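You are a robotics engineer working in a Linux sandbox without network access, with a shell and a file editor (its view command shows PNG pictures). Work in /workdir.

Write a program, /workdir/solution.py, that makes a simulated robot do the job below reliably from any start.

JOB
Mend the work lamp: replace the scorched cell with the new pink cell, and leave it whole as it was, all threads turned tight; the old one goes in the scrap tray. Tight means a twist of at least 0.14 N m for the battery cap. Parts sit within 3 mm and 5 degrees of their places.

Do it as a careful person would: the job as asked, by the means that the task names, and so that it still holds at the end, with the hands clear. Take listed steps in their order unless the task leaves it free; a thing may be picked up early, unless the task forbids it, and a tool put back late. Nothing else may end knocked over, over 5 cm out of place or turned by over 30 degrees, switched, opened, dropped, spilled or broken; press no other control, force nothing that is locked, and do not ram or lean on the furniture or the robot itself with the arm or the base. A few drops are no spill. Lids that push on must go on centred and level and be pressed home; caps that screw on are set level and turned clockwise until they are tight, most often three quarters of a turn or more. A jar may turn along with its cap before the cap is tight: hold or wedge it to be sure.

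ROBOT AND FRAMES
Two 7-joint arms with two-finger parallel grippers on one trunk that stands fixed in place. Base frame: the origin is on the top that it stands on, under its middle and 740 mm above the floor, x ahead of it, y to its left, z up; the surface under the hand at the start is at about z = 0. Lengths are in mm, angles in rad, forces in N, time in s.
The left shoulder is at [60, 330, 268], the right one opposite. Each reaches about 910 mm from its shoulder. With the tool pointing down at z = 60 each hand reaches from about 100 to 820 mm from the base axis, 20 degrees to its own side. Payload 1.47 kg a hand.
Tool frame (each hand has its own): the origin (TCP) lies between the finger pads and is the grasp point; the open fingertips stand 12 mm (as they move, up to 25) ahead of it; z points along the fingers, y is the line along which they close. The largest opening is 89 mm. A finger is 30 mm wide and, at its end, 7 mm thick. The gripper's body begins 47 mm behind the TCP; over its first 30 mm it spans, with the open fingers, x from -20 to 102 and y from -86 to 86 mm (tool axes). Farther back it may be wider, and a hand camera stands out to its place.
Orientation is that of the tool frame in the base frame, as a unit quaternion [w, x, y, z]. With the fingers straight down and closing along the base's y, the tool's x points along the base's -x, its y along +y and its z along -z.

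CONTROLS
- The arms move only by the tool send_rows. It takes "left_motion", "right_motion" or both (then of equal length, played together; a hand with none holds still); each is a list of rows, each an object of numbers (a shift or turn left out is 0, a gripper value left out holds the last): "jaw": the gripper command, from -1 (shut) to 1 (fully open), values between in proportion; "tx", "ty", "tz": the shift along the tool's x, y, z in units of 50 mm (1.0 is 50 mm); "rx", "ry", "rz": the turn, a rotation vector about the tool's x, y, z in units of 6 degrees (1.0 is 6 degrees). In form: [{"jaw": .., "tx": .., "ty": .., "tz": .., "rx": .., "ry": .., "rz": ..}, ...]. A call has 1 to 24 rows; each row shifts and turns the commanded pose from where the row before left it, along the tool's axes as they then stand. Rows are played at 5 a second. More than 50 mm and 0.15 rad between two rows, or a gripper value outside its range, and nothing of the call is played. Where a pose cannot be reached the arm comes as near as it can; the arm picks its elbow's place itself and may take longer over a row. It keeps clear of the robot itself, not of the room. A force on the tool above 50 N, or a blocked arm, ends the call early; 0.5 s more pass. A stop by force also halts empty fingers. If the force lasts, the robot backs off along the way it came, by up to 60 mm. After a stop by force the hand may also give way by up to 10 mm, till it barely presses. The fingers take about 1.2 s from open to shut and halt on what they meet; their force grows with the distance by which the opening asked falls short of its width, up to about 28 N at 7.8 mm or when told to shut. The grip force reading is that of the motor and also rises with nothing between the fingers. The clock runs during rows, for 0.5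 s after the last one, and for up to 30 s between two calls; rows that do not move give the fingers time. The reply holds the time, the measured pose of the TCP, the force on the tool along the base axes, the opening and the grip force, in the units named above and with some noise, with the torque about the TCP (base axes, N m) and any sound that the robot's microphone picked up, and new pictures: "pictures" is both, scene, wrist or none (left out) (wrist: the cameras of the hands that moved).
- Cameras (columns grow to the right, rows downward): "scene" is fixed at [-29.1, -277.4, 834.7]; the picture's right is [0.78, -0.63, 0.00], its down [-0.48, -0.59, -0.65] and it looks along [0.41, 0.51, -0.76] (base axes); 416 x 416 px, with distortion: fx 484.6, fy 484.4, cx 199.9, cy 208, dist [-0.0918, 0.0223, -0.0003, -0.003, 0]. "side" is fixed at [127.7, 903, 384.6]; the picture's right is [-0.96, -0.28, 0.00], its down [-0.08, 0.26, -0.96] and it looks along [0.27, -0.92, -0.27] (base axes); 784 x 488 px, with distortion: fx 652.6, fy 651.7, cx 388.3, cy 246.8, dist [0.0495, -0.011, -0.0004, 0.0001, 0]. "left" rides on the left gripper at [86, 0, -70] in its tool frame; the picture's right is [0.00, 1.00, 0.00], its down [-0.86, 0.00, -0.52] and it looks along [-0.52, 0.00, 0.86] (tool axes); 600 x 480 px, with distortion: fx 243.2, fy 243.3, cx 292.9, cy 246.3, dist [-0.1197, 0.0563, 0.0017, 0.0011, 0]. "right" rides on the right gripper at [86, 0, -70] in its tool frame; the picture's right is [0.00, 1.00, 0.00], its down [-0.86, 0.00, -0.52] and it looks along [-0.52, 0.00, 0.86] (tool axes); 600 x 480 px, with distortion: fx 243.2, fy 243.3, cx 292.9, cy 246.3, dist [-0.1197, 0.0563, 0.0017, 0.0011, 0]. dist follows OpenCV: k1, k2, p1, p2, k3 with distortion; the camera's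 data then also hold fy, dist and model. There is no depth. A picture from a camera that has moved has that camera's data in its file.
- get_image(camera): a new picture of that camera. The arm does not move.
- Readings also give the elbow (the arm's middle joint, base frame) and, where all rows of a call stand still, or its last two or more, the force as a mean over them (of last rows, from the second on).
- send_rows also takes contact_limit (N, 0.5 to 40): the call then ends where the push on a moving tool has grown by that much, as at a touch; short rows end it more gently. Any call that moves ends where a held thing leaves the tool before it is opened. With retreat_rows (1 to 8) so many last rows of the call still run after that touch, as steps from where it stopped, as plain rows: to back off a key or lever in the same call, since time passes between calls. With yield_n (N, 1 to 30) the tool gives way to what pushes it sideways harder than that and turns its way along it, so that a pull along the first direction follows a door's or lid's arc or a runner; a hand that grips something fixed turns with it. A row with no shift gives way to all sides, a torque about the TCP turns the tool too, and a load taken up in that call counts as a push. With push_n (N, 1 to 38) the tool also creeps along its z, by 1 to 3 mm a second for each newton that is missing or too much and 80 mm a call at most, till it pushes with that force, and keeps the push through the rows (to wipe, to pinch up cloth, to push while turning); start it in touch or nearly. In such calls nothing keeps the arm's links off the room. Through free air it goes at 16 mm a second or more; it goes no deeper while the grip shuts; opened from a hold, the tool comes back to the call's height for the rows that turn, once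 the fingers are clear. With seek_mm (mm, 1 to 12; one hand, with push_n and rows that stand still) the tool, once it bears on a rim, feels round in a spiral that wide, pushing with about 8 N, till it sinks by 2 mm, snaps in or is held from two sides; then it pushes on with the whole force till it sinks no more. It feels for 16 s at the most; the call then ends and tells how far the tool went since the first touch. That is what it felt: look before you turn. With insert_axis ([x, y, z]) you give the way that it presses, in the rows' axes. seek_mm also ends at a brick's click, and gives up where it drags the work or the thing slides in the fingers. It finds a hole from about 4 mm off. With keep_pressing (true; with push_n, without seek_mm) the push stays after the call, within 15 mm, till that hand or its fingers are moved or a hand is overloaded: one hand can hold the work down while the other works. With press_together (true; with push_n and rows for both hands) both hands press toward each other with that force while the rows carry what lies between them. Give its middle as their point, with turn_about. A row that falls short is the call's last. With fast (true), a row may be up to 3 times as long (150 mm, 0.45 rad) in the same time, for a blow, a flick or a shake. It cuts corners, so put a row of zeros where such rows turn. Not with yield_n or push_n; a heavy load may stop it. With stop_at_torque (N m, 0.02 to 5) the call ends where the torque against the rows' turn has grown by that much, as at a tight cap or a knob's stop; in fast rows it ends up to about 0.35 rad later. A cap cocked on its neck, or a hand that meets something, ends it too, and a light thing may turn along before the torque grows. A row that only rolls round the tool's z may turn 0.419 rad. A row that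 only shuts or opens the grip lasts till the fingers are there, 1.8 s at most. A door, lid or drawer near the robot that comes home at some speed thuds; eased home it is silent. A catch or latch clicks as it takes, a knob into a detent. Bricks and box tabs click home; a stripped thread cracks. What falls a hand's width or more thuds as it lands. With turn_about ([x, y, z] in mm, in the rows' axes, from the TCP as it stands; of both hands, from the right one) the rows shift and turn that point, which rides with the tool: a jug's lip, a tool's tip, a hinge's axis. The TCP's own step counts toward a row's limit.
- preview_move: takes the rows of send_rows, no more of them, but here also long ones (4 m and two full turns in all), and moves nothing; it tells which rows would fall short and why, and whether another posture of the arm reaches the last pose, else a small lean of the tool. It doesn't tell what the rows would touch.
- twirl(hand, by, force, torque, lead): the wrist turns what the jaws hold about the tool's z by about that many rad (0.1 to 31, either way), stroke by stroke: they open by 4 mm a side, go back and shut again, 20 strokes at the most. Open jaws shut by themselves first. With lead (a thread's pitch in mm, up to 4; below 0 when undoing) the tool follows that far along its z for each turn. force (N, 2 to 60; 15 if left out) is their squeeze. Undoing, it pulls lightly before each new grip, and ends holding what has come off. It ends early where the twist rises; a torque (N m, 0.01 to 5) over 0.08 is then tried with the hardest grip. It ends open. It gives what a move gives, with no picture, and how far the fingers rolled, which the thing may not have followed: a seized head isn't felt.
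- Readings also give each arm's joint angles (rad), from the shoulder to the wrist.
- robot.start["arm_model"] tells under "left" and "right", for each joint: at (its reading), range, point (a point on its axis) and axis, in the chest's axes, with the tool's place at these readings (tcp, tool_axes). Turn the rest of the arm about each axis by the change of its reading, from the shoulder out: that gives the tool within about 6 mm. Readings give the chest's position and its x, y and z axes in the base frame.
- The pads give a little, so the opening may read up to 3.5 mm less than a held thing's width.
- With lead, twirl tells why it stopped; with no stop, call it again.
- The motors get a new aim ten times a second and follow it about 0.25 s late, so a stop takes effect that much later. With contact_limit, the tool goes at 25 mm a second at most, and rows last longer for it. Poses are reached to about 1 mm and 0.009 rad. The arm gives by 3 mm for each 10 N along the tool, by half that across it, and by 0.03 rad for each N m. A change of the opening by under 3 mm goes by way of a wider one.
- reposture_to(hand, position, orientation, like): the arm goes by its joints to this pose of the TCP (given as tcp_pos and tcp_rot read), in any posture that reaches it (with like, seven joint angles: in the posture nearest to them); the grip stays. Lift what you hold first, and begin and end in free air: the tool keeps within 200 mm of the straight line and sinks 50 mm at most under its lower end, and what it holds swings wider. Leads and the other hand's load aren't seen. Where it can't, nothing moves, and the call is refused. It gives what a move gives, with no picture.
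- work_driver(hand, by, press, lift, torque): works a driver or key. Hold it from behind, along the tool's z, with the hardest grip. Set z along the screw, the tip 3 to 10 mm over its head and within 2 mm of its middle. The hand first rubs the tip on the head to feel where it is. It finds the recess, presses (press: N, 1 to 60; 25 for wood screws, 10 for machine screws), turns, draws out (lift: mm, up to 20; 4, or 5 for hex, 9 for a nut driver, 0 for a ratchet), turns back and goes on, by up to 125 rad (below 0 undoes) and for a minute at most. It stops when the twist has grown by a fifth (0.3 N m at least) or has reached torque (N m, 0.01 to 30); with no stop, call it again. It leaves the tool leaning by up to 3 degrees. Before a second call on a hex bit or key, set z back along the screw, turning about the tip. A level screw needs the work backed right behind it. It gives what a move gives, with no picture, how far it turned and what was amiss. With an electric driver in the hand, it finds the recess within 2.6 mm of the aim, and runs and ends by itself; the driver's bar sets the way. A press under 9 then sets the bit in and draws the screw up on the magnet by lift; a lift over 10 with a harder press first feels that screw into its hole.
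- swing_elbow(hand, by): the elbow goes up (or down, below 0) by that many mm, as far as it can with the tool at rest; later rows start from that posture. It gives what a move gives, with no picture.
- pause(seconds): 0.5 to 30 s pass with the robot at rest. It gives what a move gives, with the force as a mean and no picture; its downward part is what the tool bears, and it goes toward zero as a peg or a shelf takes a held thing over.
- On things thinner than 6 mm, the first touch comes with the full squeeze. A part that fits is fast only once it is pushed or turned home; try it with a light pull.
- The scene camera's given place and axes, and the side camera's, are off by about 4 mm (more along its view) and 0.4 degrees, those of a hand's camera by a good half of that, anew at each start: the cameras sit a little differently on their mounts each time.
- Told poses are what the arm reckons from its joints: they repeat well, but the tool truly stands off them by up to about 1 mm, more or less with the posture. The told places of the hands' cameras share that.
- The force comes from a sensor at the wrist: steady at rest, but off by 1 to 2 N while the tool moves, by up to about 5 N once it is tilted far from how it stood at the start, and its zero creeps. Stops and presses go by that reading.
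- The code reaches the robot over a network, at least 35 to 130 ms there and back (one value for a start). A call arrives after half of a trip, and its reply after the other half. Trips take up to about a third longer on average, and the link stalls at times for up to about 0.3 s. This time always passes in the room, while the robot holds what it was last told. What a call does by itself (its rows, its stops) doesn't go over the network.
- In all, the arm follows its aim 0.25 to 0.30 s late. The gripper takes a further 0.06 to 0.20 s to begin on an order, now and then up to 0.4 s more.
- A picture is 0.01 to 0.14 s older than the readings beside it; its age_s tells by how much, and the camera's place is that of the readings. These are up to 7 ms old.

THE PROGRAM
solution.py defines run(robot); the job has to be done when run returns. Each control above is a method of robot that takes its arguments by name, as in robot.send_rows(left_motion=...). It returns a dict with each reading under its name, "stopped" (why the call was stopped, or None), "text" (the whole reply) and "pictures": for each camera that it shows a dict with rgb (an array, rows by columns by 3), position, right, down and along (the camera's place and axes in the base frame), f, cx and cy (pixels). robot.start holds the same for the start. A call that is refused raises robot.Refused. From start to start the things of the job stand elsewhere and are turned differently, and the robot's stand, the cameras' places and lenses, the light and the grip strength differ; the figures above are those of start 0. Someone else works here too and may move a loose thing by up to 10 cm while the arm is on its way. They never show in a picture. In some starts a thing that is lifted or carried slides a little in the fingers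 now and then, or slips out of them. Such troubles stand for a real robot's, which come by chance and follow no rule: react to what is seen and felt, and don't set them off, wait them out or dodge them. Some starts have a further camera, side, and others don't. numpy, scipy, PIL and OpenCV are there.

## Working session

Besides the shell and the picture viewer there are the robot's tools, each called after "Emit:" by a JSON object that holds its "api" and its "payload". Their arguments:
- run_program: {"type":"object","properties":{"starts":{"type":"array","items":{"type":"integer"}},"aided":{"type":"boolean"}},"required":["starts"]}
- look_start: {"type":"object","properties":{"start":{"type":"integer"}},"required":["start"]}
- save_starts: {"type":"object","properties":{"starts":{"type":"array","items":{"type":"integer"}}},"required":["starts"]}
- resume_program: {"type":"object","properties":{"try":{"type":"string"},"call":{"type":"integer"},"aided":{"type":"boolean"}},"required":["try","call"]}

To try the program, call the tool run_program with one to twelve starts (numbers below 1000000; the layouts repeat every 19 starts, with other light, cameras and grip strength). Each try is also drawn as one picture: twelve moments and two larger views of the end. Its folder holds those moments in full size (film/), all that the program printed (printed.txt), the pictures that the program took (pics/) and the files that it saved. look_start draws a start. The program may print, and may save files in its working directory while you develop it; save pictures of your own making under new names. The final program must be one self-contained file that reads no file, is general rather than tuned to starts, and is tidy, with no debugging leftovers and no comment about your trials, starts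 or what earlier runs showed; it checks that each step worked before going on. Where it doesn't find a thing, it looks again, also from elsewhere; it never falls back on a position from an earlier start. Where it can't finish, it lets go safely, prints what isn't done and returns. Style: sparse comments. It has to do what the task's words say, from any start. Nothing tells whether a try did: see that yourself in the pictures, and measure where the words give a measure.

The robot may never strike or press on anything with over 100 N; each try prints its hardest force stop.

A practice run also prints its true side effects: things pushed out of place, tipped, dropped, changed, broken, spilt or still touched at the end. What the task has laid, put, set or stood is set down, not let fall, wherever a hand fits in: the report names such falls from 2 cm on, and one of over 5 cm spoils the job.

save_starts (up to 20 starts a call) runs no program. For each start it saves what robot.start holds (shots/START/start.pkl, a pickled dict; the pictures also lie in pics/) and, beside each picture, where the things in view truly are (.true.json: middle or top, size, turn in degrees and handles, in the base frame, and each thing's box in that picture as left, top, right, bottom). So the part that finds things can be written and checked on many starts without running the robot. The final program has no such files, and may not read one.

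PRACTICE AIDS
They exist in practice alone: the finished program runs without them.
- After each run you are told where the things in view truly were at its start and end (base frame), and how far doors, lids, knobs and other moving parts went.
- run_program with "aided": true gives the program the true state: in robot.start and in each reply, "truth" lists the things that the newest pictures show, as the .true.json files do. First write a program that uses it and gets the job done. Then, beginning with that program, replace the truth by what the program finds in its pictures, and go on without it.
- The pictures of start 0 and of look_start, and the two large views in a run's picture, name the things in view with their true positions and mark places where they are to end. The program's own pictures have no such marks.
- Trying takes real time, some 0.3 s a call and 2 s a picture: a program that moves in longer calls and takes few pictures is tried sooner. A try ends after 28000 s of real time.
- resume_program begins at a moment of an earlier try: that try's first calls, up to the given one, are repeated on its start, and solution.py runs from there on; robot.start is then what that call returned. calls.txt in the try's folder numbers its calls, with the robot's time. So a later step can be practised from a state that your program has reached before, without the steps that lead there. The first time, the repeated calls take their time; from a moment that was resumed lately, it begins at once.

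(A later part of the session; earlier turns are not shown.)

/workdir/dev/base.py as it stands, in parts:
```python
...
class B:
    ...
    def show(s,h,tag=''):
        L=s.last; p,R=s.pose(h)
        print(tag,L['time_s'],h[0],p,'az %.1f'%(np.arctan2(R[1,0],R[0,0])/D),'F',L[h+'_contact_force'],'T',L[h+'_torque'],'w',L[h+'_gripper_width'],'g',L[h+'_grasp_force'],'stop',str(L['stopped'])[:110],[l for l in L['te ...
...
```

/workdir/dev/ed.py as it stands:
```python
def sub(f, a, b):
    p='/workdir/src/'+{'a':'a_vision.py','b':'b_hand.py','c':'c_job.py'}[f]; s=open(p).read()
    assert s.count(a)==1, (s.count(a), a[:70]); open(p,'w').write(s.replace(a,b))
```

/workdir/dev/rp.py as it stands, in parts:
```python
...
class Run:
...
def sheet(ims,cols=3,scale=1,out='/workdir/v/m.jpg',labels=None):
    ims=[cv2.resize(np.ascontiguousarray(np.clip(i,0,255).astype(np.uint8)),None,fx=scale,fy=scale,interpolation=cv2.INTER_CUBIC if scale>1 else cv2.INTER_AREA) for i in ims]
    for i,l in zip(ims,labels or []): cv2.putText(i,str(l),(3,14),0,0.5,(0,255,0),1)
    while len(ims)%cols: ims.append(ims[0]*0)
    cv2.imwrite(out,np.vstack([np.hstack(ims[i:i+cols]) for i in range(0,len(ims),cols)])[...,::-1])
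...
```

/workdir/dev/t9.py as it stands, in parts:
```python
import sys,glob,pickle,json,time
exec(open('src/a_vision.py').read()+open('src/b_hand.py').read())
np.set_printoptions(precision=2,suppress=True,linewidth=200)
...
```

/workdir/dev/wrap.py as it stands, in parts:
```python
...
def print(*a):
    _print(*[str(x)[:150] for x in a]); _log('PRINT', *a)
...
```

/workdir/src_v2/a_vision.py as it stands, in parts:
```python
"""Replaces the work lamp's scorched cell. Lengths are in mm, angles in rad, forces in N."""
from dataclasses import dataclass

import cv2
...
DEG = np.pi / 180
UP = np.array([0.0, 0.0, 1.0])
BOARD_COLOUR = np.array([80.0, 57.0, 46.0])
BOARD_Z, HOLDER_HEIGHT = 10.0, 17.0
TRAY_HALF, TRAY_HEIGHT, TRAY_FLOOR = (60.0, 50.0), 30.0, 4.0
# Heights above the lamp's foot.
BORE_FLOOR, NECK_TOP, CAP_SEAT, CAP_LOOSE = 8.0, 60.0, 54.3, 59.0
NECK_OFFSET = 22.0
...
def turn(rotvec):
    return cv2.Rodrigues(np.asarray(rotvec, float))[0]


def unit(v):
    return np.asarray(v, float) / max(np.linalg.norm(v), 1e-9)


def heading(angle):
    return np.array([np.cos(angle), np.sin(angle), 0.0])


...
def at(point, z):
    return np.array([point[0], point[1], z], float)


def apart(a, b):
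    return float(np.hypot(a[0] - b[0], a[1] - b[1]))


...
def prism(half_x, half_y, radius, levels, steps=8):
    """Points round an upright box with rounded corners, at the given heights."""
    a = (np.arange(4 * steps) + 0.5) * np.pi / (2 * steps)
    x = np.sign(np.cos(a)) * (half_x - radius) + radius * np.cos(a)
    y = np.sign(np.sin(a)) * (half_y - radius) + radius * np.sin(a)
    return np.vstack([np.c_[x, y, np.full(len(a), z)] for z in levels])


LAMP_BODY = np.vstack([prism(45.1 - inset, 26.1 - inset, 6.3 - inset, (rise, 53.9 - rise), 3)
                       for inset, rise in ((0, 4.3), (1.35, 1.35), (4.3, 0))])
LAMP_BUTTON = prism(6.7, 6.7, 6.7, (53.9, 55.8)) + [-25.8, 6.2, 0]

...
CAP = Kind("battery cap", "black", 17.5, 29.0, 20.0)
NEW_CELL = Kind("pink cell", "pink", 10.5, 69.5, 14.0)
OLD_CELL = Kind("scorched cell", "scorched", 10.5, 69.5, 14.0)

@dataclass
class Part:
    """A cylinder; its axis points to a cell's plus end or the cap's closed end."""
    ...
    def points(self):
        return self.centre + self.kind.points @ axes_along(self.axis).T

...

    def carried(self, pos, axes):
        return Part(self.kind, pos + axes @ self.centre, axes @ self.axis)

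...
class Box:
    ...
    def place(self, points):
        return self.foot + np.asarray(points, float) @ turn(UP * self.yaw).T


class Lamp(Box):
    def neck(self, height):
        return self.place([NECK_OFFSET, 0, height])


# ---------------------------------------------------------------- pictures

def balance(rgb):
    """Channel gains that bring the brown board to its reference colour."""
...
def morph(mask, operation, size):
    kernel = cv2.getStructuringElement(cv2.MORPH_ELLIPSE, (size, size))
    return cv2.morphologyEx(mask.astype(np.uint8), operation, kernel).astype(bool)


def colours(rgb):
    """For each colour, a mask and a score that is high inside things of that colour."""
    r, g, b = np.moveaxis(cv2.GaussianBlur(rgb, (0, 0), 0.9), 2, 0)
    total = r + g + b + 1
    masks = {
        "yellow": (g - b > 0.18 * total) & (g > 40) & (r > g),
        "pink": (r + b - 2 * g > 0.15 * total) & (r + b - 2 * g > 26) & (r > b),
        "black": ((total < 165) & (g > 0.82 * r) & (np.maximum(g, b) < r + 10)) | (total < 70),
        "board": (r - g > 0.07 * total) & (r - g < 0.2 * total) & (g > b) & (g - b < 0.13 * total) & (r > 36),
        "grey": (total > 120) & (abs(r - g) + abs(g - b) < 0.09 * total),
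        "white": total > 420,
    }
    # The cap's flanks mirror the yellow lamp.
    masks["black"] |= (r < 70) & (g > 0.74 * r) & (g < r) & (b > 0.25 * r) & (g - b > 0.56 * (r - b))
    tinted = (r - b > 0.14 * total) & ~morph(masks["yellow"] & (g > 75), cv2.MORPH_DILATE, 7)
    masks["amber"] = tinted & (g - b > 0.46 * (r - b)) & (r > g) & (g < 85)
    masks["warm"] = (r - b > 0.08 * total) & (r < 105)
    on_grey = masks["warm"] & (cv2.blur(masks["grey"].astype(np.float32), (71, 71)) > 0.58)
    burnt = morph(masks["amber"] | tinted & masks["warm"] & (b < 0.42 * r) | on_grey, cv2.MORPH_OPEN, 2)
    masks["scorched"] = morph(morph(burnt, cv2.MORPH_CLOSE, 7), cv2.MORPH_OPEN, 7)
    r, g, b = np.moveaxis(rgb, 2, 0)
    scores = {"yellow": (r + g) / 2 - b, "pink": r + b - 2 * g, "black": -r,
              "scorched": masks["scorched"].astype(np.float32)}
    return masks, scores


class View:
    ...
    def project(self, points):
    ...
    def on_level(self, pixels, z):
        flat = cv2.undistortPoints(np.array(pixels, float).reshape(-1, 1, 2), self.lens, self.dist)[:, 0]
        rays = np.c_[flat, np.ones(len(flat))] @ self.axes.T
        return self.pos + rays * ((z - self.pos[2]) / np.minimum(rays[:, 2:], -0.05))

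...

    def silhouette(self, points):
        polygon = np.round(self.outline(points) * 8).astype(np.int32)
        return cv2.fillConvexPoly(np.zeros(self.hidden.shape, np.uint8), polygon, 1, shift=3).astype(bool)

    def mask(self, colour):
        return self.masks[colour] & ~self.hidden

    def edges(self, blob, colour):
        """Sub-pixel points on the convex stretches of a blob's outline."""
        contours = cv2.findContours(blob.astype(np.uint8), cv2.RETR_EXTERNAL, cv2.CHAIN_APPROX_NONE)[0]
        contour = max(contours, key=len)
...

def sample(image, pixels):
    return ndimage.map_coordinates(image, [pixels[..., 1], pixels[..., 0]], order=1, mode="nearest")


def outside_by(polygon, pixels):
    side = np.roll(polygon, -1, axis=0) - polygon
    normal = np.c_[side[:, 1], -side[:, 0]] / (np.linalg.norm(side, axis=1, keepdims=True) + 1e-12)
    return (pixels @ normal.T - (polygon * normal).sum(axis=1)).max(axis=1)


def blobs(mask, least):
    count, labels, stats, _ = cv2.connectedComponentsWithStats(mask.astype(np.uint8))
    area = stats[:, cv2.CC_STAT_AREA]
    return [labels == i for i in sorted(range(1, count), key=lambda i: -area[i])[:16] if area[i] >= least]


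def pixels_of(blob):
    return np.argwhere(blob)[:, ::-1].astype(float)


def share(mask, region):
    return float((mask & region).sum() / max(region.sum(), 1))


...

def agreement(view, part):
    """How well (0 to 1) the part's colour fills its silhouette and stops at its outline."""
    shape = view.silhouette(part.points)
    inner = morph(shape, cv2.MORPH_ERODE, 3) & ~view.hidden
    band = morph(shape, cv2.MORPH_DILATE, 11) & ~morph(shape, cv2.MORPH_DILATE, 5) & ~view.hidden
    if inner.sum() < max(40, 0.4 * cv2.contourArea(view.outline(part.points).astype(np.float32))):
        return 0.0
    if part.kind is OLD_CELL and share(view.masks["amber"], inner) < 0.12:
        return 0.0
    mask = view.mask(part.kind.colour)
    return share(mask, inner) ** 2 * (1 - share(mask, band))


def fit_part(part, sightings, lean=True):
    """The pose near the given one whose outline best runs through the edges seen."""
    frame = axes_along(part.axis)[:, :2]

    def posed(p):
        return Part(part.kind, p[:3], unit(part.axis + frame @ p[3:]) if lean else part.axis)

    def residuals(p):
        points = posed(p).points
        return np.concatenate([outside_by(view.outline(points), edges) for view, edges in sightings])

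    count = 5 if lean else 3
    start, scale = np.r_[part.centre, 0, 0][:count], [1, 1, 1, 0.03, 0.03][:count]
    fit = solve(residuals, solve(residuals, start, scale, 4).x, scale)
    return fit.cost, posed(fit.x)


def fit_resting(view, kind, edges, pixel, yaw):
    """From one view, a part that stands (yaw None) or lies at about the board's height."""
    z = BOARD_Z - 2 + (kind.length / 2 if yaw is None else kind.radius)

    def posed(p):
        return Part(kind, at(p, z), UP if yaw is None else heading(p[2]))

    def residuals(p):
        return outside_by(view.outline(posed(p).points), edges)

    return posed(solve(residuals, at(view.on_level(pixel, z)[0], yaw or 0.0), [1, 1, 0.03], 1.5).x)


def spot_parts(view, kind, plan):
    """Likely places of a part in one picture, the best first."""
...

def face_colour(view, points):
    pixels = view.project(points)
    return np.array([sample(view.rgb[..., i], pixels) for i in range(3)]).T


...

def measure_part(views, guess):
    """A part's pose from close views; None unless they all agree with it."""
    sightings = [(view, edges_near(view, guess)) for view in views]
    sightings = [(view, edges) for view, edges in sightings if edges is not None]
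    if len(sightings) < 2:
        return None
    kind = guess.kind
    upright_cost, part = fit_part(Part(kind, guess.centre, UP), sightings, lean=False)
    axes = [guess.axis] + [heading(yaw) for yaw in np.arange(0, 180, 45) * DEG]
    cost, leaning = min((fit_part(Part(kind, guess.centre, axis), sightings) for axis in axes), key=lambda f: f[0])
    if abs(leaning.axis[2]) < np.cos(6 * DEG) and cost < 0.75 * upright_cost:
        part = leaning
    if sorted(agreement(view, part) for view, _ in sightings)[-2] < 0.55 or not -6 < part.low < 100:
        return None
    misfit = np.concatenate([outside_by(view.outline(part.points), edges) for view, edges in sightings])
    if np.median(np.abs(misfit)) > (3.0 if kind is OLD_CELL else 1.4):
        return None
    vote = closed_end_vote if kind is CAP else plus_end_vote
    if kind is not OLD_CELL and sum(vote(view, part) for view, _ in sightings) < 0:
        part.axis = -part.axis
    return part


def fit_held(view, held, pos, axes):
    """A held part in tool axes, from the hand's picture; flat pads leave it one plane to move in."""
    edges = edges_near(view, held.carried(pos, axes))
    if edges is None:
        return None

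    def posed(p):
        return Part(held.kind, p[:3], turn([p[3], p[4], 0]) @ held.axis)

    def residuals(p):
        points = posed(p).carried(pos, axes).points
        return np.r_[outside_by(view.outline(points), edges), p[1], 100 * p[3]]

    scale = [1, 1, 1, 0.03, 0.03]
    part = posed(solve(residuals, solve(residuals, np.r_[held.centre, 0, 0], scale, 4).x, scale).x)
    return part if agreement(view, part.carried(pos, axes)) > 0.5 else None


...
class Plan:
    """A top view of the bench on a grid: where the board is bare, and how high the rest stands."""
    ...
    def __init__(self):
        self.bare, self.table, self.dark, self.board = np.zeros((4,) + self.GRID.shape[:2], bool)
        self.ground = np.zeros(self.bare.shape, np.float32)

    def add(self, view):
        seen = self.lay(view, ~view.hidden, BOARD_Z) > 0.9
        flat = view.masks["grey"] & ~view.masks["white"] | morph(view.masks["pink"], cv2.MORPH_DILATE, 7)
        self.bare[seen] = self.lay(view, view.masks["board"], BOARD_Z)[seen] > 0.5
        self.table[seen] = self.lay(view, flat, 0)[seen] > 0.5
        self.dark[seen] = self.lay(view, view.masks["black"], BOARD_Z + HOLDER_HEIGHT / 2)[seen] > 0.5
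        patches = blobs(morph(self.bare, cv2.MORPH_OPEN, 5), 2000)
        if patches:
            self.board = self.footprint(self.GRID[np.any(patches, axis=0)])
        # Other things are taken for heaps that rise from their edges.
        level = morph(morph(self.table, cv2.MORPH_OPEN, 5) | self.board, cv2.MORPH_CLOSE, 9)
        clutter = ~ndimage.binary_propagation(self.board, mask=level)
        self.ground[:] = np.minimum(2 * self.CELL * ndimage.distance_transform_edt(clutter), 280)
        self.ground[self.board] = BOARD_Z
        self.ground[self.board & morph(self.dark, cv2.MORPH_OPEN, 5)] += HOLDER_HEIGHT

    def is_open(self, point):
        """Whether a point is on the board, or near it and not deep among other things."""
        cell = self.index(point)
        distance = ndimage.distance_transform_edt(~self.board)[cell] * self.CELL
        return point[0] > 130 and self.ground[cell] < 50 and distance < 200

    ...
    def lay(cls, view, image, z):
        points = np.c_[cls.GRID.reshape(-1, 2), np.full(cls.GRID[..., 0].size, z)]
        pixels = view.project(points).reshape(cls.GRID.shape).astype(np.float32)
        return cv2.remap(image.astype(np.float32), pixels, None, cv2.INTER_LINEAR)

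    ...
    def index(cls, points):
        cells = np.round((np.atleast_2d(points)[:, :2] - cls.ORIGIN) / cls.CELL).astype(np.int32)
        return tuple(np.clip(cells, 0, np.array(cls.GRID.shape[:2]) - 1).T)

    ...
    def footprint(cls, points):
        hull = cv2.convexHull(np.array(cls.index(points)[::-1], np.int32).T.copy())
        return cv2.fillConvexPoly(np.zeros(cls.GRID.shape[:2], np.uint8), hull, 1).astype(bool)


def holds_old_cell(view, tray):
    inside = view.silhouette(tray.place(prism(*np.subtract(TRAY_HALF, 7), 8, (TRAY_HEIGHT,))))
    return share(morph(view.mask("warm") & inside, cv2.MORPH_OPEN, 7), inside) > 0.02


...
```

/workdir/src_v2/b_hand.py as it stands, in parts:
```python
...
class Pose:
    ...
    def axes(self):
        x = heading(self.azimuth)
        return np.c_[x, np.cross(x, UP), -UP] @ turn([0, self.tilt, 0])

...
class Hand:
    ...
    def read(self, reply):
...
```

```bash
cd /workdir && cat dev/ed.py && python - <<'E'
exec(open('dev/ed.py').read())
s=open('src/a_vision.py').read()
a=s.index('def agreement(view, part):'); b=s.index('def fit_part(')
s=s[:a]+'''def agreement_map(view, part, reach=0):
    """How well (0 to 1) the part's colour fills its silhouette and stops at its outline.

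    It is given for shifts of up to reach pixels, and is -1 where too little of the part would show.
    """
    outline = view.outline(part.points)
    corner = np.floor(outline.min(axis=0)) - 7
    size = np.minimum(np.ptp(outline, axis=0).astype(int) + 15, 500)
    shape = filled(outline - corner, size[::-1])
    inner = morph(shape, cv2.MORPH_ERODE, 3)
    band = morph(shape, cv2.MORPH_DILATE, 11) & ~morph(shape, cv2.MORPH_DILATE, 5)
    if part.kind is OLD_CELL:
        # Its ends are not scorched.
        toward = part.axis * np.sign((view.pos - part.centre) @ part.axis)
        near_end = part.points[(part.points - part.centre) @ toward > 0]
        inner &= ~filled(view.outline(np.vstack([near_end, near_end - 5 * toward])) - corner, size[::-1])

    def count(mask, region):
        window = cv2.warpAffine(mask.view(np.uint8), np.c_[np.eye(2), reach - corner], (size + 2 * reach).tolist())
        return cv2.matchTemplate(window, region.view(np.uint8), cv2.TM_CCORR)

    mask, seen = view.mask(part.kind.colour), count(~view.hidden, inner)
    score = (count(mask, inner) / (seen + 1)) ** 2 * (1 - count(mask, band) / (count(~view.hidden, band) + 1))
    score *= 0.6 + 0.4 * seen / (inner.sum() + 1)
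    if part.kind is OLD_CELL:
        score *= count(view.mask("amber"), inner) > 0.12 * seen
    return np.where(seen > max(40, 0.45 * inner.sum()), score, -1)


def agreement(view, part):
    return float(agreement_map(view, part)[0, 0])


def best_match(views, parts, shifts):
    """Of the parts, each tried at all the shifts, the one that agrees best with the (best two) views."""
    def shifted(part):
        scores = []
        for view in views:
            moves = view.project(part.centre + shifts) - view.project(part.centre)
            reach = min(int(np.abs(moves).max()) + 1, 100)
            scores.append(sample(agreement_map(view, part, reach), moves + reach))
        scores = np.sort(scores, axis=0)[-2:].mean(axis=0) * (0.93 if 0.05 < abs(part.axis[2]) < 0.999 else 1)
        return float(scores.max()), Part(part.kind, part.centre + shifts[scores.argmax()], part.axis)

    return max(map(shifted, parts), key=lambda pair: pair[0])


'''+s[b:]
a=s.index('def fit_resting('); b=s.index('def face_colour(')
s=s[:a]+'''def spot_parts(view, kind, plan, level=BOARD_Z):
    """Likely places of a part that rests at that height, each after its score."""
    found = []
    for blob in blobs(morph(view.mask(kind.colour), cv2.MORPH_OPEN, 11 if kind is CAP else 3), 60):
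        spot = view.on_level(pixels_of(blob).mean(axis=0), level + kind.radius)[0]
        if blob.sum() < 6000 and plan.is_open(spot):
            parts = [resting(kind, at(spot, level), axis) for axis in LEVEL_AXES]
            found.append(best_match([view], parts, shifts_within(36, 0, 2)))
    return [(score, part) for score, part in found if score > 0.4]


def edges_near(view, part, margin):
    shape = view.silhouette(part.points)
    near = morph(shape, cv2.MORPH_DILATE, 2 * margin + 5)
    blob = max(blobs(view.mask(part.kind.colour) & near, 100), key=lambda b: share(b, shape), default=None)
    if blob is None or share(blob, shape) < 0.2:
        return np.zeros((0, 2))
    edges = view.edges(blob, part.kind.colour)
    return edges[np.abs(outside_by(view.outline(part.points), edges)) < margin]


'''+s[b:]
a=s.index('def measure_part('); b=s.index('def fit_held(')
s=s[:a]+'''def measure_part(views, guess):
    """A part's pose from close views; None unless two of them agree with it."""
    kind = guess.kind
    parts = [resting(kind, at(guess.centre, guess.low), axis) for axis in LEVEL_AXES + LEANING_AXES]
    part = best_match(views, parts, shifts_within(30, 15, 3))[1]
    for angle in (8 * DEG, 3 * DEG):
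        parts = [Part(kind, part.centre, turn(UP * angle * sign) @ part.axis) for sign in (0, 1, -1)]
        part = best_match(views, parts, shifts_within(4, 6, 1))[1]
    views = [view for view in views if agreement(view, part) > 0.45]
    if len(views) < 2 or not -8 < part.low < 100:
        return None
    if kind is OLD_CELL:
        return part
    sightings = [(view, edges_near(view, part, 5)) for view in views]
    if sorted(len(edges) for _, edges in sightings)[-2] < 15:
        return None
    cost, leaning = fit_part(part, sightings)
    upright_cost, part = fit_part(Part(kind, part.centre, UP), sightings, lean=False)
    if abs(leaning.axis[2]) < np.cos(6 * DEG) and cost < 0.75 * upright_cost:
        part = leaning
    misfit = np.concatenate([outside_by(view.outline(part.points), edges) for view, edges in sightings])
    if np.median(np.abs(misfit)) > 1.4 or sorted(agreement(view, part) for view in views)[-2] < 0.45:
        return None
    vote = closed_end_vote if kind is CAP else plus_end_vote
    if sum(vote(view, part) for view in views) < 0:
        part.axis = -part.axis
    return part


'''+s[b:]
open('src/a_vision.py','w').write(s)
sub('a','''    edges = edges_near(view, held.carried(pos, axes))
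    if edges is None:
''','''    edges = edges_near(view, held.carried(pos, axes), 30)
    if len(edges) < 15:
''')
sub('a','''agreement(view, part.carried(pos, axes)) > 0.5 else''','''agreement(view, part.carried(pos, axes)) > 0.45 else''')
sub('a','''    def silhouette(self, points):
        polygon = np.round(self.outline(points) * 8).astype(np.int32)
        return cv2.fillConvexPoly(np.zeros(self.hidden.shape, np.uint8), polygon, 1, shift=3).astype(bool)
''','''    def silhouette(self, points):
        return filled(self.outline(points), self.hidden.shape)

    def past(self, solids):
        """This view with the given solids blanked out."""
        view = copy.copy(self)
        for solid in solids:
            view.hidden = view.hidden | morph(self.silhouette(solid), cv2.MORPH_DILATE, 7)
        return view
''')
sub('a','''def sample(image, pixels):''','''def filled(polygon, shape):
    return cv2.fillConvexPoly(np.zeros(shape, np.uint8), np.round(polygon * 8).astype(np.int32), 1, shift=3).view(bool)


def sample(image, pixels):''')
sub('a','''from dataclasses import dataclass
''','''import copy
from dataclasses import dataclass
''')
sub('a','''@dataclass
class Box:''','''def resting(kind, point, axis):
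    """The part whose centre is above the point and whose lowest edge is level with it."""
    return Part(kind, point - UP * Part(kind, np.zeros(3), axis).low, axis)


def shifts_within(across, height, step):
    return np.mgrid[-across:across + 1:step, -across:across + 1:step, -height:height + 1:step].reshape(3, -1).T


LEVEL_AXES = [UP] + [heading(yaw) for yaw in np.arange(0, 180, 15) * DEG]
LEANING_AXES = [unit(heading(yaw) + UP * np.tan(rise * DEG)) for rise in (18, 40, 66) for yaw in np.arange(0, 360, 20) * DEG]


@dataclass
class Box:''')
sub('a','''    burnt = morph(masks["amber"] | tinted & masks["warm"] & (b < 0.42 * r) | on_grey, cv2.MORPH_OPEN, 2)
''','''    red = (r - g > 0.25 * total) & (r > 40) & (r < 130)
    burnt = morph(masks["amber"] | tinted & masks["warm"] & (b < 0.42 * r) | on_grey | red, cv2.MORPH_OPEN, 2)
''')
sub('a','''    scores = {"yellow": (r + g) / 2 - b, "pink": r + b - 2 * g, "black": -r,
              "scorched": masks["scorched"].astype(np.float32)}
    return masks, scores
''','''    return masks, {"yellow": (r + g) / 2 - b, "pink": r + b - 2 * g, "black": -r}
''')
sub('a','''        self.bare, self.table, self.dark, self.board = np.zeros((4,) + self.GRID.shape[:2], bool)''','''        self.bare, self.table, self.board = np.zeros((3,) + self.GRID.shape[:2], bool)''')
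sub('a','''        self.dark[seen] = self.lay(view, view.masks["black"], BOARD_Z + HOLDER_HEIGHT / 2)[seen] > 0.5
''','')
sub('a','''        if patches:
            self.board = self.footprint(self.GRID[np.any(patches, axis=0)])
        # Other things are taken for heaps that rise from their edges.
        level = morph(morph(self.table, cv2.MORPH_OPEN, 5) | self.board, cv2.MORPH_CLOSE, 9)
''','''        if not patches:
            return
        self.board = self.footprint(self.GRID[np.any(patches, axis=0)])
        # Other things, and all that is well behind the board, are taken for heaps that rise from their edges.
        level = morph(morph(self.table, cv2.MORPH_OPEN, 5) | self.board, cv2.MORPH_CLOSE, 9)
        level &= self.GRID[..., 0] < self.GRID[self.board][:, 0].max() + 50
''')
sub('a','''        self.ground[self.board & morph(self.dark, cv2.MORPH_OPEN, 5)] += HOLDER_HEIGHT
''','')
sub('a','''def holds_old_cell(view, tray):
    inside = view.silhouette(tray.place(prism(*np.subtract(TRAY_HALF, 7), 8, (TRAY_HEIGHT,))))
    return share(morph(view.mask("warm") & inside, cv2.MORPH_OPEN, 7), inside) > 0.02
''','''def find_blocks(view, plan):
    """The corners of the low black blocks on the board, such as the new cell's holder."""
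    dark, levels = ndimage.binary_fill_holes(view.mask("black")), (BOARD_Z, BOARD_Z + BLOCK_HEIGHT)
    base = np.all([plan.lay(view, dark, z) > 0.5 for z in levels], axis=0) & plan.board
    boxes = (cv2.minAreaRect(plan.GRID[blob].astype(np.float32)) for blob in blobs(morph(base, cv2.MORPH_OPEN, 11), 250))
    return [np.array([at(corner, z) for corner in cv2.boxPoints(box) for z in levels]) for box in boxes]


def holds_old_cell(view, tray):
    """A cell that lies in the tray covers much of its floor; one that stands must be clear of the rim."""
    def covered(inset):
        inside = view.silhouette(tray.place(prism(*np.subtract(TRAY_HALF, inset), 8, (TRAY_HEIGHT,))))
        return share(morph(view.mask("warm") & inside, cv2.MORPH_OPEN, 7), inside)

    return covered(7) > 0.06 or covered(24) > 0.04
''')
E
cat > dev/w1.py <<'E'
__name__='x'; exec(open('/workdir/dev/rp.py').read())
from multiprocessing import Pool
KINDS={k.name:k for k in (CAP,NEW_CELL,OLD_CELL)}
def truth_at(r,n):
    T={}
    for c in r.calls[:n+1]:
        for t in c[2].get('truth') or []: T[t['name']]=t
    return T
def lamp_at(r,n):
    txt=r.log[:re.search(rf'^{n} get_image',r.log,re.M).start()]
    m=re.findall(r'<neck\[\s*(\S+)\s+(\S+)\s+\S+\s*\] (\S+)>',txt)[-1]; x,y,a=map(float,m)
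    return Lamp(np.array([x,y,10])-22*heading(a*DEG),a*DEG)
def setup(r):
    plan=Plan(); blocks=None
    for n,c in r.pics:
        if 'study' in c and ('surveys' in c or n==2):
            v=r.view(n); plan.add(v)
            if 'study_bench' in c and blocks is None:
                l=lamp_at(r,n); blocks=find_blocks(v.past([l.place(LAMP_BODY),Part(CAP,l.neck(69),UP).points]),plan)
    return plan,blocks
def fixtures(r,n,blocks,kind,low):
    l=lamp_at(r,n)
    sol=[l.place(LAMP_BODY),l.neck(0)+prism(14,14,14,(0,NECK_TOP))]+blocks
    return [s for s in sol if s[:,2].max()>low+12]
E
cat > dev/w2.py <<'E'
exec(open('/workdir/dev/w1.py').read())
for d in sorted(glob.glob('runs/01[234]_*')):
    if d.endswith('51'): continue
    r=Run(d); plan,blocks=setup(r)
    print(d[-2:],[(b.mean(0)[:2].round().tolist(),round(apart(b[0],b[2])),round(apart(b[2],b[4]))) for b in blocks],end='; ')
E
nproc; python dev/w2.py
```

```text
def sub(f, a, b):
    p='/workdir/src/'+{'a':'a_vision.py','b':'b_hand.py','c':'c_job.py'}[f]; s=open(p).read()
    assert s.count(a)==1, (s.count(a), a[:70]); open(p,'w').write(s.replace(a,b))
2Traceback (most recent call last):
  File "/workdir/dev/w2.py", line 4, in <module>
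    r=Run(d); plan,blocks=setup(r)
                          ~~~~~^^^
  File "<string>", line 19, in setup
  File "<string>", line 575, in find_blocks
NameError: name 'BLOCK_HEIGHT' is not defined
```

```bash
cd /workdir && sed -i 's/BOARD_Z, HOLDER_HEIGHT = /BOARD_Z, BLOCK_HEIGHT = /' src/a_vision.py && python dev/w2.py
cat > dev/w3.py <<'E'
exec(open('/workdir/dev/w1.py').read())
def work(d):
    r=Run(d); out=[]
    if not any('study_bench' in c for n,c in r.pics): return out
    plan,blocks=setup(r)
    ins=[n for n,c in r.pics if c.endswith('inspect>look')]
    groups=[]
    for n in ins:
        r.view(n) if 0 else None
        k=n
        while 'right_tcp_pos' not in r.calls[k][2]: k-=1
        p=np.array(r.calls[k][2]['right_tcp_pos'])
        if groups and n-groups[-1][-1]<=6 and len(groups[-1])<2 and apart(p,lastp)<4: groups[-1].append(n)
        else: groups.append([n])
        lastp=p
    seen=[]
    for g in groups:
        if len(g)<2: continue
        T=truth_at(r,g[1]); views=[r.view(n) for n in g]; p=views[1].tcp[0]
        for name,kind in KINDS.items():
            t=T.get(name); there=t is not None and apart(t['centre'],p)<25
            if there and kind is not CAP and apart(t['centre'],lamp_at(r,g[0]).neck(0))<6: continue
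            if not there and not (kind is not NEW_CELL and int(d[5:8])>=14): continue
            key=(name,tuple(t['centre']) if there else tuple((p[:2]/20).round()))
            if seen.count(key)>=2: continue
            seen.append(key)
            low=10 if not there or t['centre'][2]<55 else 66
            guess=resting(kind,at(p,low),UP); t0=time.process_time()
            vs=[v.past(fixtures(r,g[0],blocks,kind,low)) for v in views]
            part=measure_part(vs,guess); dt=time.process_time()-t0
            if there and part:
                e=part.centre-t['centre']; tilt=np.arccos(part.axis[2])/DEG
                bad=np.hypot(*e[:2])>2.2 or abs(e[2])>4 or abs(tilt-t['tilt'])>5
                out.append((bad,name,e,f"{d[5:]} {g} {name} err {e.round(1)} tilt {tilt:.0f}/{t['tilt']} ag {[round(agreement(v,part),2) for v in vs]} {dt:.1f}s"))
            elif there or (part and (t is None or np.linalg.norm(part.centre-t['centre'])>10)):
                out.append((True,name,None,f"{d[5:]} {g} {name} {'MISS' if there else 'FALSE'} {t and t['centre']} {t and t['tilt']} {part and (part.centre,part.axis,[round(agreement(v,part),2) for v in vs])}"))
    return out
if __name__=='x':
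    R=[]
    for d in [x for a in sys.argv[1:] for x in sorted(glob.glob('runs/'+a))]: R+=work(d)
    for bad,name,e,s in R:
        if bad: print(s)
    for name in KINDS:
        E=np.array([e for b,n,e,s in R if n==name and e is not None])
        if len(E): print(name,len(E),E.mean(0),E.std(0))
E
time python dev/w3.py '014_*'
```

```text
32 [([346.0, -228.0], 40, 36)]; 34 [([349.0, -78.0], 38, 36)]; 35 [([297.0, -128.0], 38, 36)]; 36 [([347.0, -77.0], 38, 38)]; 37 [([348.0, -128.0], 40, 36)]; 38 [([349.0, -77.0], 38, 38)]; 39 [([346.0, -176.0], 36, 36)]; 40 [([347.0, -178.0], 38, 36)]; 41 [([339.0, -126.0], 38, 36)]; 42 [([348.0, -127.0], 40, 38)]; 43 [([348.0, -176.0], 36, 36)]; 44 []; 45 [([346.0, -178.0], 40, 36)]; 46 [([347.0, -128.0], 38, 36)]; 47 [([297.0, -77.0], 38, 42)]; 48 [([347.0, -126.0], 42, 36)]; 49 [([348.0, -127.0], 40, 38)]; 50 [([348.0, -76.0], 40, 36)]; 52 [([346.0, -178.0], 40, 36)]; 53 [([347.0, -77.0], 38, 38)]; 54 [([296.0, -128.0], 40, 36)]; 014_start50 [137, 139] scorched cell FALSE [298.0, 146.0, 21.0] 90 (array([307.2 , 137.9 ,  49.01]), array([-0.26,  0.32,  0.91]), [0.69, 0.76])
014_start50 [164, 166] scorched cell err [-3.5  2.3  7.7] tilt 72/90 ag [0.55, 0.78] 1.0s
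014_start50 [172, 174] scorched cell err [-3.   1.8  6.7] tilt 72/90 ag [0.7, 0.77] 0.9s
014_start50 [600, 602] battery cap err [ 1.5  0.3 -6.5] tilt 0/90 ag [0.71, 0.87] 0.8s
014_start50 [613, 615] battery cap err [ 1.8 -0.1 -6.2] tilt 0/90 ag [0.76, 0.86] 0.9s
014_start52 [295, 297] battery cap err [-0.1  0.2 -3.7] tilt 172/180 ag [0.78, 0.81] 0.8s
014_start52 [354, 356] battery cap err [ 0.2 -0.6  0.3] tilt 96/90 ag [0.78, 0.81] 0.6s
014_start53 [95, 97] battery cap err [ 1.2 -1.4 -1.7] tilt 84/90 ag [0.81, 0.83] 0.8s
014_start53 [107, 109] battery cap err [ 1.4 -0.6 -3.7] tilt 84/90 ag [0.77, 0.83] 0.7s
014_start54 [124, 126] battery cap err [0.4 1.  5.5] tilt 97/90 ag [0.76, 0.67] 0.8s
battery cap 23 [ 0.14  0.02 -2.01] [0.88 0.51 2.36]
pink cell 10 [-0.29  0.17 -0.47] [0.39 0.46 0.49]
scorched cell 4 [-1.4   0.98  3.64] [1.89 1.2  3.59]
real	2m8.240s
user	2m9.998s
sys	0m1.048s
```

```bash
cd /workdir && python - <<'E'
exec(open('dev/ed.py').read())
sub('a','''the one that agrees best with the (best two) views."""''','''the one that agrees best with the views."""''')
sub('a','''        scores = np.sort(scores, axis=0)[-2:].mean(axis=0) * (0.93 if''','''        scores = np.maximum(scores, 0.2).mean(axis=0) * (0.88 if''')
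s=open('dev/w3.py').read()
s=s.replace("bad=np.hypot(*e[:2])>2.2 or abs(e[2])>4 or abs(tilt-t['tilt'])>5","bad=np.hypot(*e[:2])>1.8 or abs(e[2])>4 or abs(tilt-t['tilt'])>5 or (t['tilt']==0 and min(agreement(v,part) for v in vs)<0.8)")
open('dev/w3.py','w').write(s)
E
time python dev/w3.py '013_*'; python dev/tr3.py 013_start45 156 14 batt | cut -c1-150
```

```text
013_start40 [90, 92] battery cap err [-0.3  0.3 -1.5] tilt 0/0 ag [0.84, 0.78] 0.5s
013_start40 [154, 156] battery cap err [-0.3  0.  -2.2] tilt 0/0 ag [0.8, 0.75] 0.6s
013_start41 [90, 92] battery cap err [-0.9  0.6 -1.6] tilt 0/0 ag [0.81, 0.78] 0.5s
013_start42 [90, 93] battery cap err [ 1.7  0.9 -1.1] tilt 0/0 ag [0.83, 0.79] 0.6s
013_start42 [141, 143] battery cap err [ 1.8  0.9 -1.7] tilt 0/0 ag [0.83, 0.84] 0.7s
013_start48 [116, 118] pink cell MISS [313.0, -135.0, 45.0] 0 None
battery cap 48 [ 0.13  0.15 -1.41] [0.68 0.33 0.4 ]
pink cell 13 [ 0.11  0.29 -0.9 ] [0.55 0.42 0.2 ]
156 inspect>travel [420, -40, 140] az104 t0 F1 w35 j [0.3, -0.0, 0.8, -1.1]  batt[420, -40, 25]/0
157 IMG 
158 inspect>travel [420, -40, 140] az179 t0 F1 w35 j [0.3, -0.0, 0.8, -2.4]  
159 IMG 
     = measure_part <battery cap c[419.33 -39.81 23.4 ] a[0. 0. 1.] low 8.9> 0.5s
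160 grip>set_jaws [420, -40, 140] az179 t0 F1 w53 j [0.3, -0.0, 0.8, -2.4]  
161 grip>travel [419, -40, 77] az179 t0 F1 w53 j [0.3, -0.1, 0.7, -2.4]  
162 IMG 
163 grip>feel [420, -40, 45] az179 t0 F1 w53 j [0.3, -0.1, 0.6, -2.3]  
164 grip>feel [419, -40, 43] az179 t0 F1 w53 j [0.3, -0.2, 0.6, -2.3]  
165 shut_on>set_jaws [419, -40, 43] az179 t0 F1 w34 j [0.3, -0.2, 0.6, -2.3]  
166 bring_over_neck>travel [418, -40, 52] az179 t0 F1 w34 j [0.3, -0.1, 0.6, -2.3]  batt[420, -40, 34]/0
167 bring_over_neck>travel [319, -30, 154] az-180 t0 F0 w34 j [0.4, 0.1, 0.9, -2.3]  batt[320, -30, 142]/0
168 IMG batt[321, -30, 142]/0
     = fit_held <battery cap c[-1.7 -0.07 13.56] a[ 0.03 -0. -1. ] low -1.4> 0.0s
     = find_lamp [<neck[320.57 -30.37 10. ] -90.0> #69 #40] 0.1s
169 set_cap_on>line_up [319, -31, 132] az-180 t0 F1 w34 j [0.4, 0.1, 0.8, -2.3]  batt[321, -31, 120]/0
170 set_cap_on>line_up [320, -30, 129] az-180 t0 F0 w34 j [0.4, 0.1, 0.8, -2.3]  batt[321, -30, 117]/0
real	0m53.098s
user	0m58.420s
sys	0m1.270s
```

```bash
cd /workdir && cat > dev/w4.py <<'E'
exec(open('/workdir/dev/w1.py').read())
E={}
for d in [x for a in sys.argv[1:] for x in sorted(glob.glob('runs/'+a))]:
    r=Run(d)
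    for n,c in r.pics:
        if c.endswith('bring_over_neck>look'):
            kind=CAP if 'set_cap_on' in c else NEW_CELL
            v=r.view(n); pos,axes=v.tcp; T=truth_at(r,n); t=T[kind.name]
            if abs(axes[2,2])<0.99 or r.hand.width<12: continue
            true=axes.T@(t['centre']-pos)
            nominal=Part(kind,np.array([0,0,19. if kind is CAP else 45.2]),-UP)
            f=fit_held(v,nominal,pos,axes)
            if f is None: print(d,n,'None'); continue
            E.setdefault(kind.name,[]).append(np.r_[f.centre-true,f.foot-nominal.foot,f.axis[0]/DEG,true-nominal.centre])
for k,e in E.items():
    e=np.array(e); print(k,len(e),'fit-true | foot-nominal | lean | true-nominal'); print(e.mean(0)); print(e.std(0)); print(e.min(0)); print(e.max(0))
E
python dev/w4.py '009*' '010*' '012*' '013*'; python - <<'E'
exec(open('/workdir/dev/w1.py').read())
r=Run('013_start48'); plan,blocks=setup(r); ims=[]
vs=[r.view(n).past(fixtures(r,n,blocks,NEW_CELL,10)) for n in (116,118)]
p=Part(NEW_CELL,np.array([313,-135,44.5]),UP)
print([agreement(v,p) for v in vs],[len(edges_near(v,p,5)) for v in vs])
for v in vs:
    a=v.rgb*1.6; b=a.copy(); b[v.hidden]=[0,255,0]; ims+=[a[100:330,140:460],b[100:330,140:460]]
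sheet(ims,4)
E
```

```text
pink cell 16 fit-true | foot-nominal | lean | true-nominal
[-0.86  0.04  1.69 -1.21 -0.1   1.14 -0.13 -0.43 -0.14 -0.55]
[0.83 0.4  0.64 0.53 0.41 0.69 0.45 0.97 0.48 0.4 ]
[-2.65 -0.49  0.79 -2.27 -0.88  0.01 -1.31 -1.89 -1.   -1.1 ]
[ 0.64  1.15  3.17 -0.13  0.68  2.36  0.55  1.39  0.71  0.3 ]
battery cap 16 fit-true | foot-nominal | lean | true-nominal
[-0.78  0.12  1.12 -0.62  0.09 -0.68 -0.28  0.09 -0.03 -1.79]
[1.59 0.38 1.62 1.03 0.41 2.22 2.53 1.   0.55 1.55]
[-2.77 -0.7  -4.98 -2.04 -0.82 -6.74 -3.48 -2.13 -0.86 -6.6 ]
[ 4.68  0.68  2.58  2.8   0.71  0.99  8.38  2.43  0.84 -0.2 ]
[0.866369903087616, -1.0] [129, 49]
```

View /workdir/v/m.jpg

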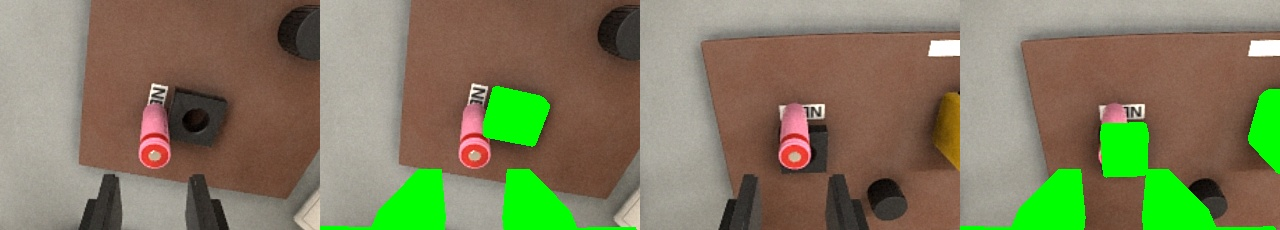

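```bash
cd /workdir && python - <<'E'
exec(open('dev/ed.py').read())
sub('a','''    def past(self, solids):
        """This view with the given solids blanked out."""
        view = copy.copy(self)
        for solid in solids:
            view.hidden = view.hidden | morph(self.silhouette(solid), cv2.MORPH_DILATE, 7)
        return view
''','''    def past(self, solids, where=True):
        """This view with the given solids blanked out."""
        view = copy.copy(self)
        for solid in solids:
            view.hidden = view.hidden | morph(self.silhouette(solid), cv2.MORPH_DILATE, 9) & where
        return view
''')
sub('a','''        return Part(held.kind, p[:3], turn([p[3], p[4], 0]) @ held.axis)
''','''        return Part(held.kind, p[:3], held.axis if held.kind is CAP else turn([p[3], p[4], 0]) @ held.axis)
''')
sub('a','''class Lamp(Box):
    def neck(self, height):
        return self.place([NECK_OFFSET, 0, height])
''','''class Lamp(Box):
    def neck(self, height):
        return self.place([NECK_OFFSET, 0, height])

    @property
    def solids(self):
        return [self.place(LAMP_BODY), self.neck(0) + prism(14, 14, 14, (0, NECK_TOP))]
''')
sub('a','''    def carried(self, pos, axes):''','''    def width_along(self, direction):
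        return float(np.ptp(self.points @ direction))

    def carried(self, pos, axes):''')
sub('a','BORE_FLOOR, NECK_TOP, CAP_SEAT, CAP_LOOSE = 8.0, 60.0, 54.3, 59.0','BORE_FLOOR, LAMP_TOP, NECK_TOP, CAP_SEAT, CAP_LOOSE = 8.0, 53.9, 60.0, 54.3, 59.0')
sub('a','(rise, 53.9 - rise)','(rise, LAMP_TOP - rise)')
sub('a','(53.9, 55.8))','(LAMP_TOP, 55.8))')
E
sed -i "s/c.endswith('bring_over_neck>look')/'bring_over_neck>look' in c and 'survey' not in c/; s/'set_cap_on' in c/'cap' in c/" dev/w4.py; python dev/w4.py '009*' '010*' '012*' '013*'
```

```text
pink cell 28 fit-true | foot-nominal | lean | true-nominal
[-1.07 -0.04  1.87 -1.28 -0.03  1.36 -0.2  -0.33 -0.09 -0.51]
[0.8  0.4  0.78 0.43 0.53 1.09 0.62 0.82 0.5  0.76]
[-2.65 -0.88  0.79 -2.27 -1.02  0.01 -2.25 -1.89 -1.   -1.8 ]
[ 0.64  1.15  4.25 -0.13  1.3   4.43  0.65  1.39  0.79  2.4 ]
battery cap 28 fit-true | foot-nominal | lean | true-nominal
[-0.58  0.02  0.8  -0.52 -0.01 -0.85  0.    0.06 -0.02 -1.65]
[1.4  0.4  1.95 1.29 0.46 2.31 0.   0.86 0.49 1.28]
[-2.66 -0.82 -5.19 -1.8  -1.26 -7.14 -0.   -2.13 -0.86 -6.6 ]
[ 3.93  0.68  2.58  4.17  0.7   0.87 -0.    2.43  0.84 -0.2 ]
```

```bash
cd /workdir && cat > dev/w5.py <<'E'
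exec(open('/workdir/dev/w1.py').read())
for d in [x for a in sys.argv[1:] for x in sorted(glob.glob('runs/'+a))]:
    r=Run(d); h=r.hand; last={}
    lines={int(l.split()[0]):l.split()[2] for l in r.log.split('\n') if re.match(r'\d+ ',l)}
    for i,(n,k,rep) in enumerate(r.calls):
        if 'right_tcp_pos' not in rep: continue
        h.read(rep); cur={}
        for t in rep.get('truth') or []:
            if t['name'] in KINDS and abs(h.width-2*KINDS[t['name']].radius)<2:
                rel=h.axes.T@(t['centre']-h.pos)
                if np.linalg.norm(rel)<65 and abs(rel[1])<4:
                    cur[t['name']]=(rel,t['tilt']-np.arcsin(abs(h.axes[2,0]))/DEG)
                    if t['name'] in last and 'travel' in lines.get(i,'')+'line_up'*0:
                        dd=rel-last[t['name']][0]; dt=cur[t['name']][1]-last[t['name']][1]
                        if np.linalg.norm(dd)>2.3 or (abs(dt)>3 and abs(h.axes[2,0])<0.1): print(d[5:],i,lines[i].split('>')[0],t['name'],dd.round(1),'%.0f'%dt)
        last=cur
E
python dev/w5.py '009*' '010*' '012*' '013*' '014*'; cat >> dev/w4.py <<'E'
E
sed -i "s/^            E.setdefault/            if abs((f.centre-true)[0])>2.8: print(d,n,f.centre-true)\n            E.setdefault/" dev/w4.py;  python dev/w4.py '009*' '010*' '012*' '013*' | grep runs
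```

```text
010_start29 133 fit_new_cell pink cell [ 0.2 -0.1  2.5] -0
010_start30 132 fit_new_cell pink cell [-0.1 -0.7  0.2] -3
010_start31 92 remove_cap battery cap [ 2.7 -0.7  0.5] 1
012_start32 83 remove_cap battery cap [-0.4  0.2 -3.7] 0
013_start42 151 close_lamp battery cap [ 0.8 -1.1 -3.4] 0
013_start45 167 close_lamp battery cap [ 0.5  0.3 -5.7] 0
013_start47 82 remove_cap battery cap [-0.1 -0.5 -3.3] -0
014_start52 142 scrap_old_cell scorched cell [0.2 0.3 4.7] -1
014_start52 187 fit_new_cell pink cell [ 1.5 -0.   9.1] 0
runs/009_start20 156 [ 2.85 -0.15 -4.44]
runs/013_start46 156 [ 3.93 -0.82 -5.19]
```

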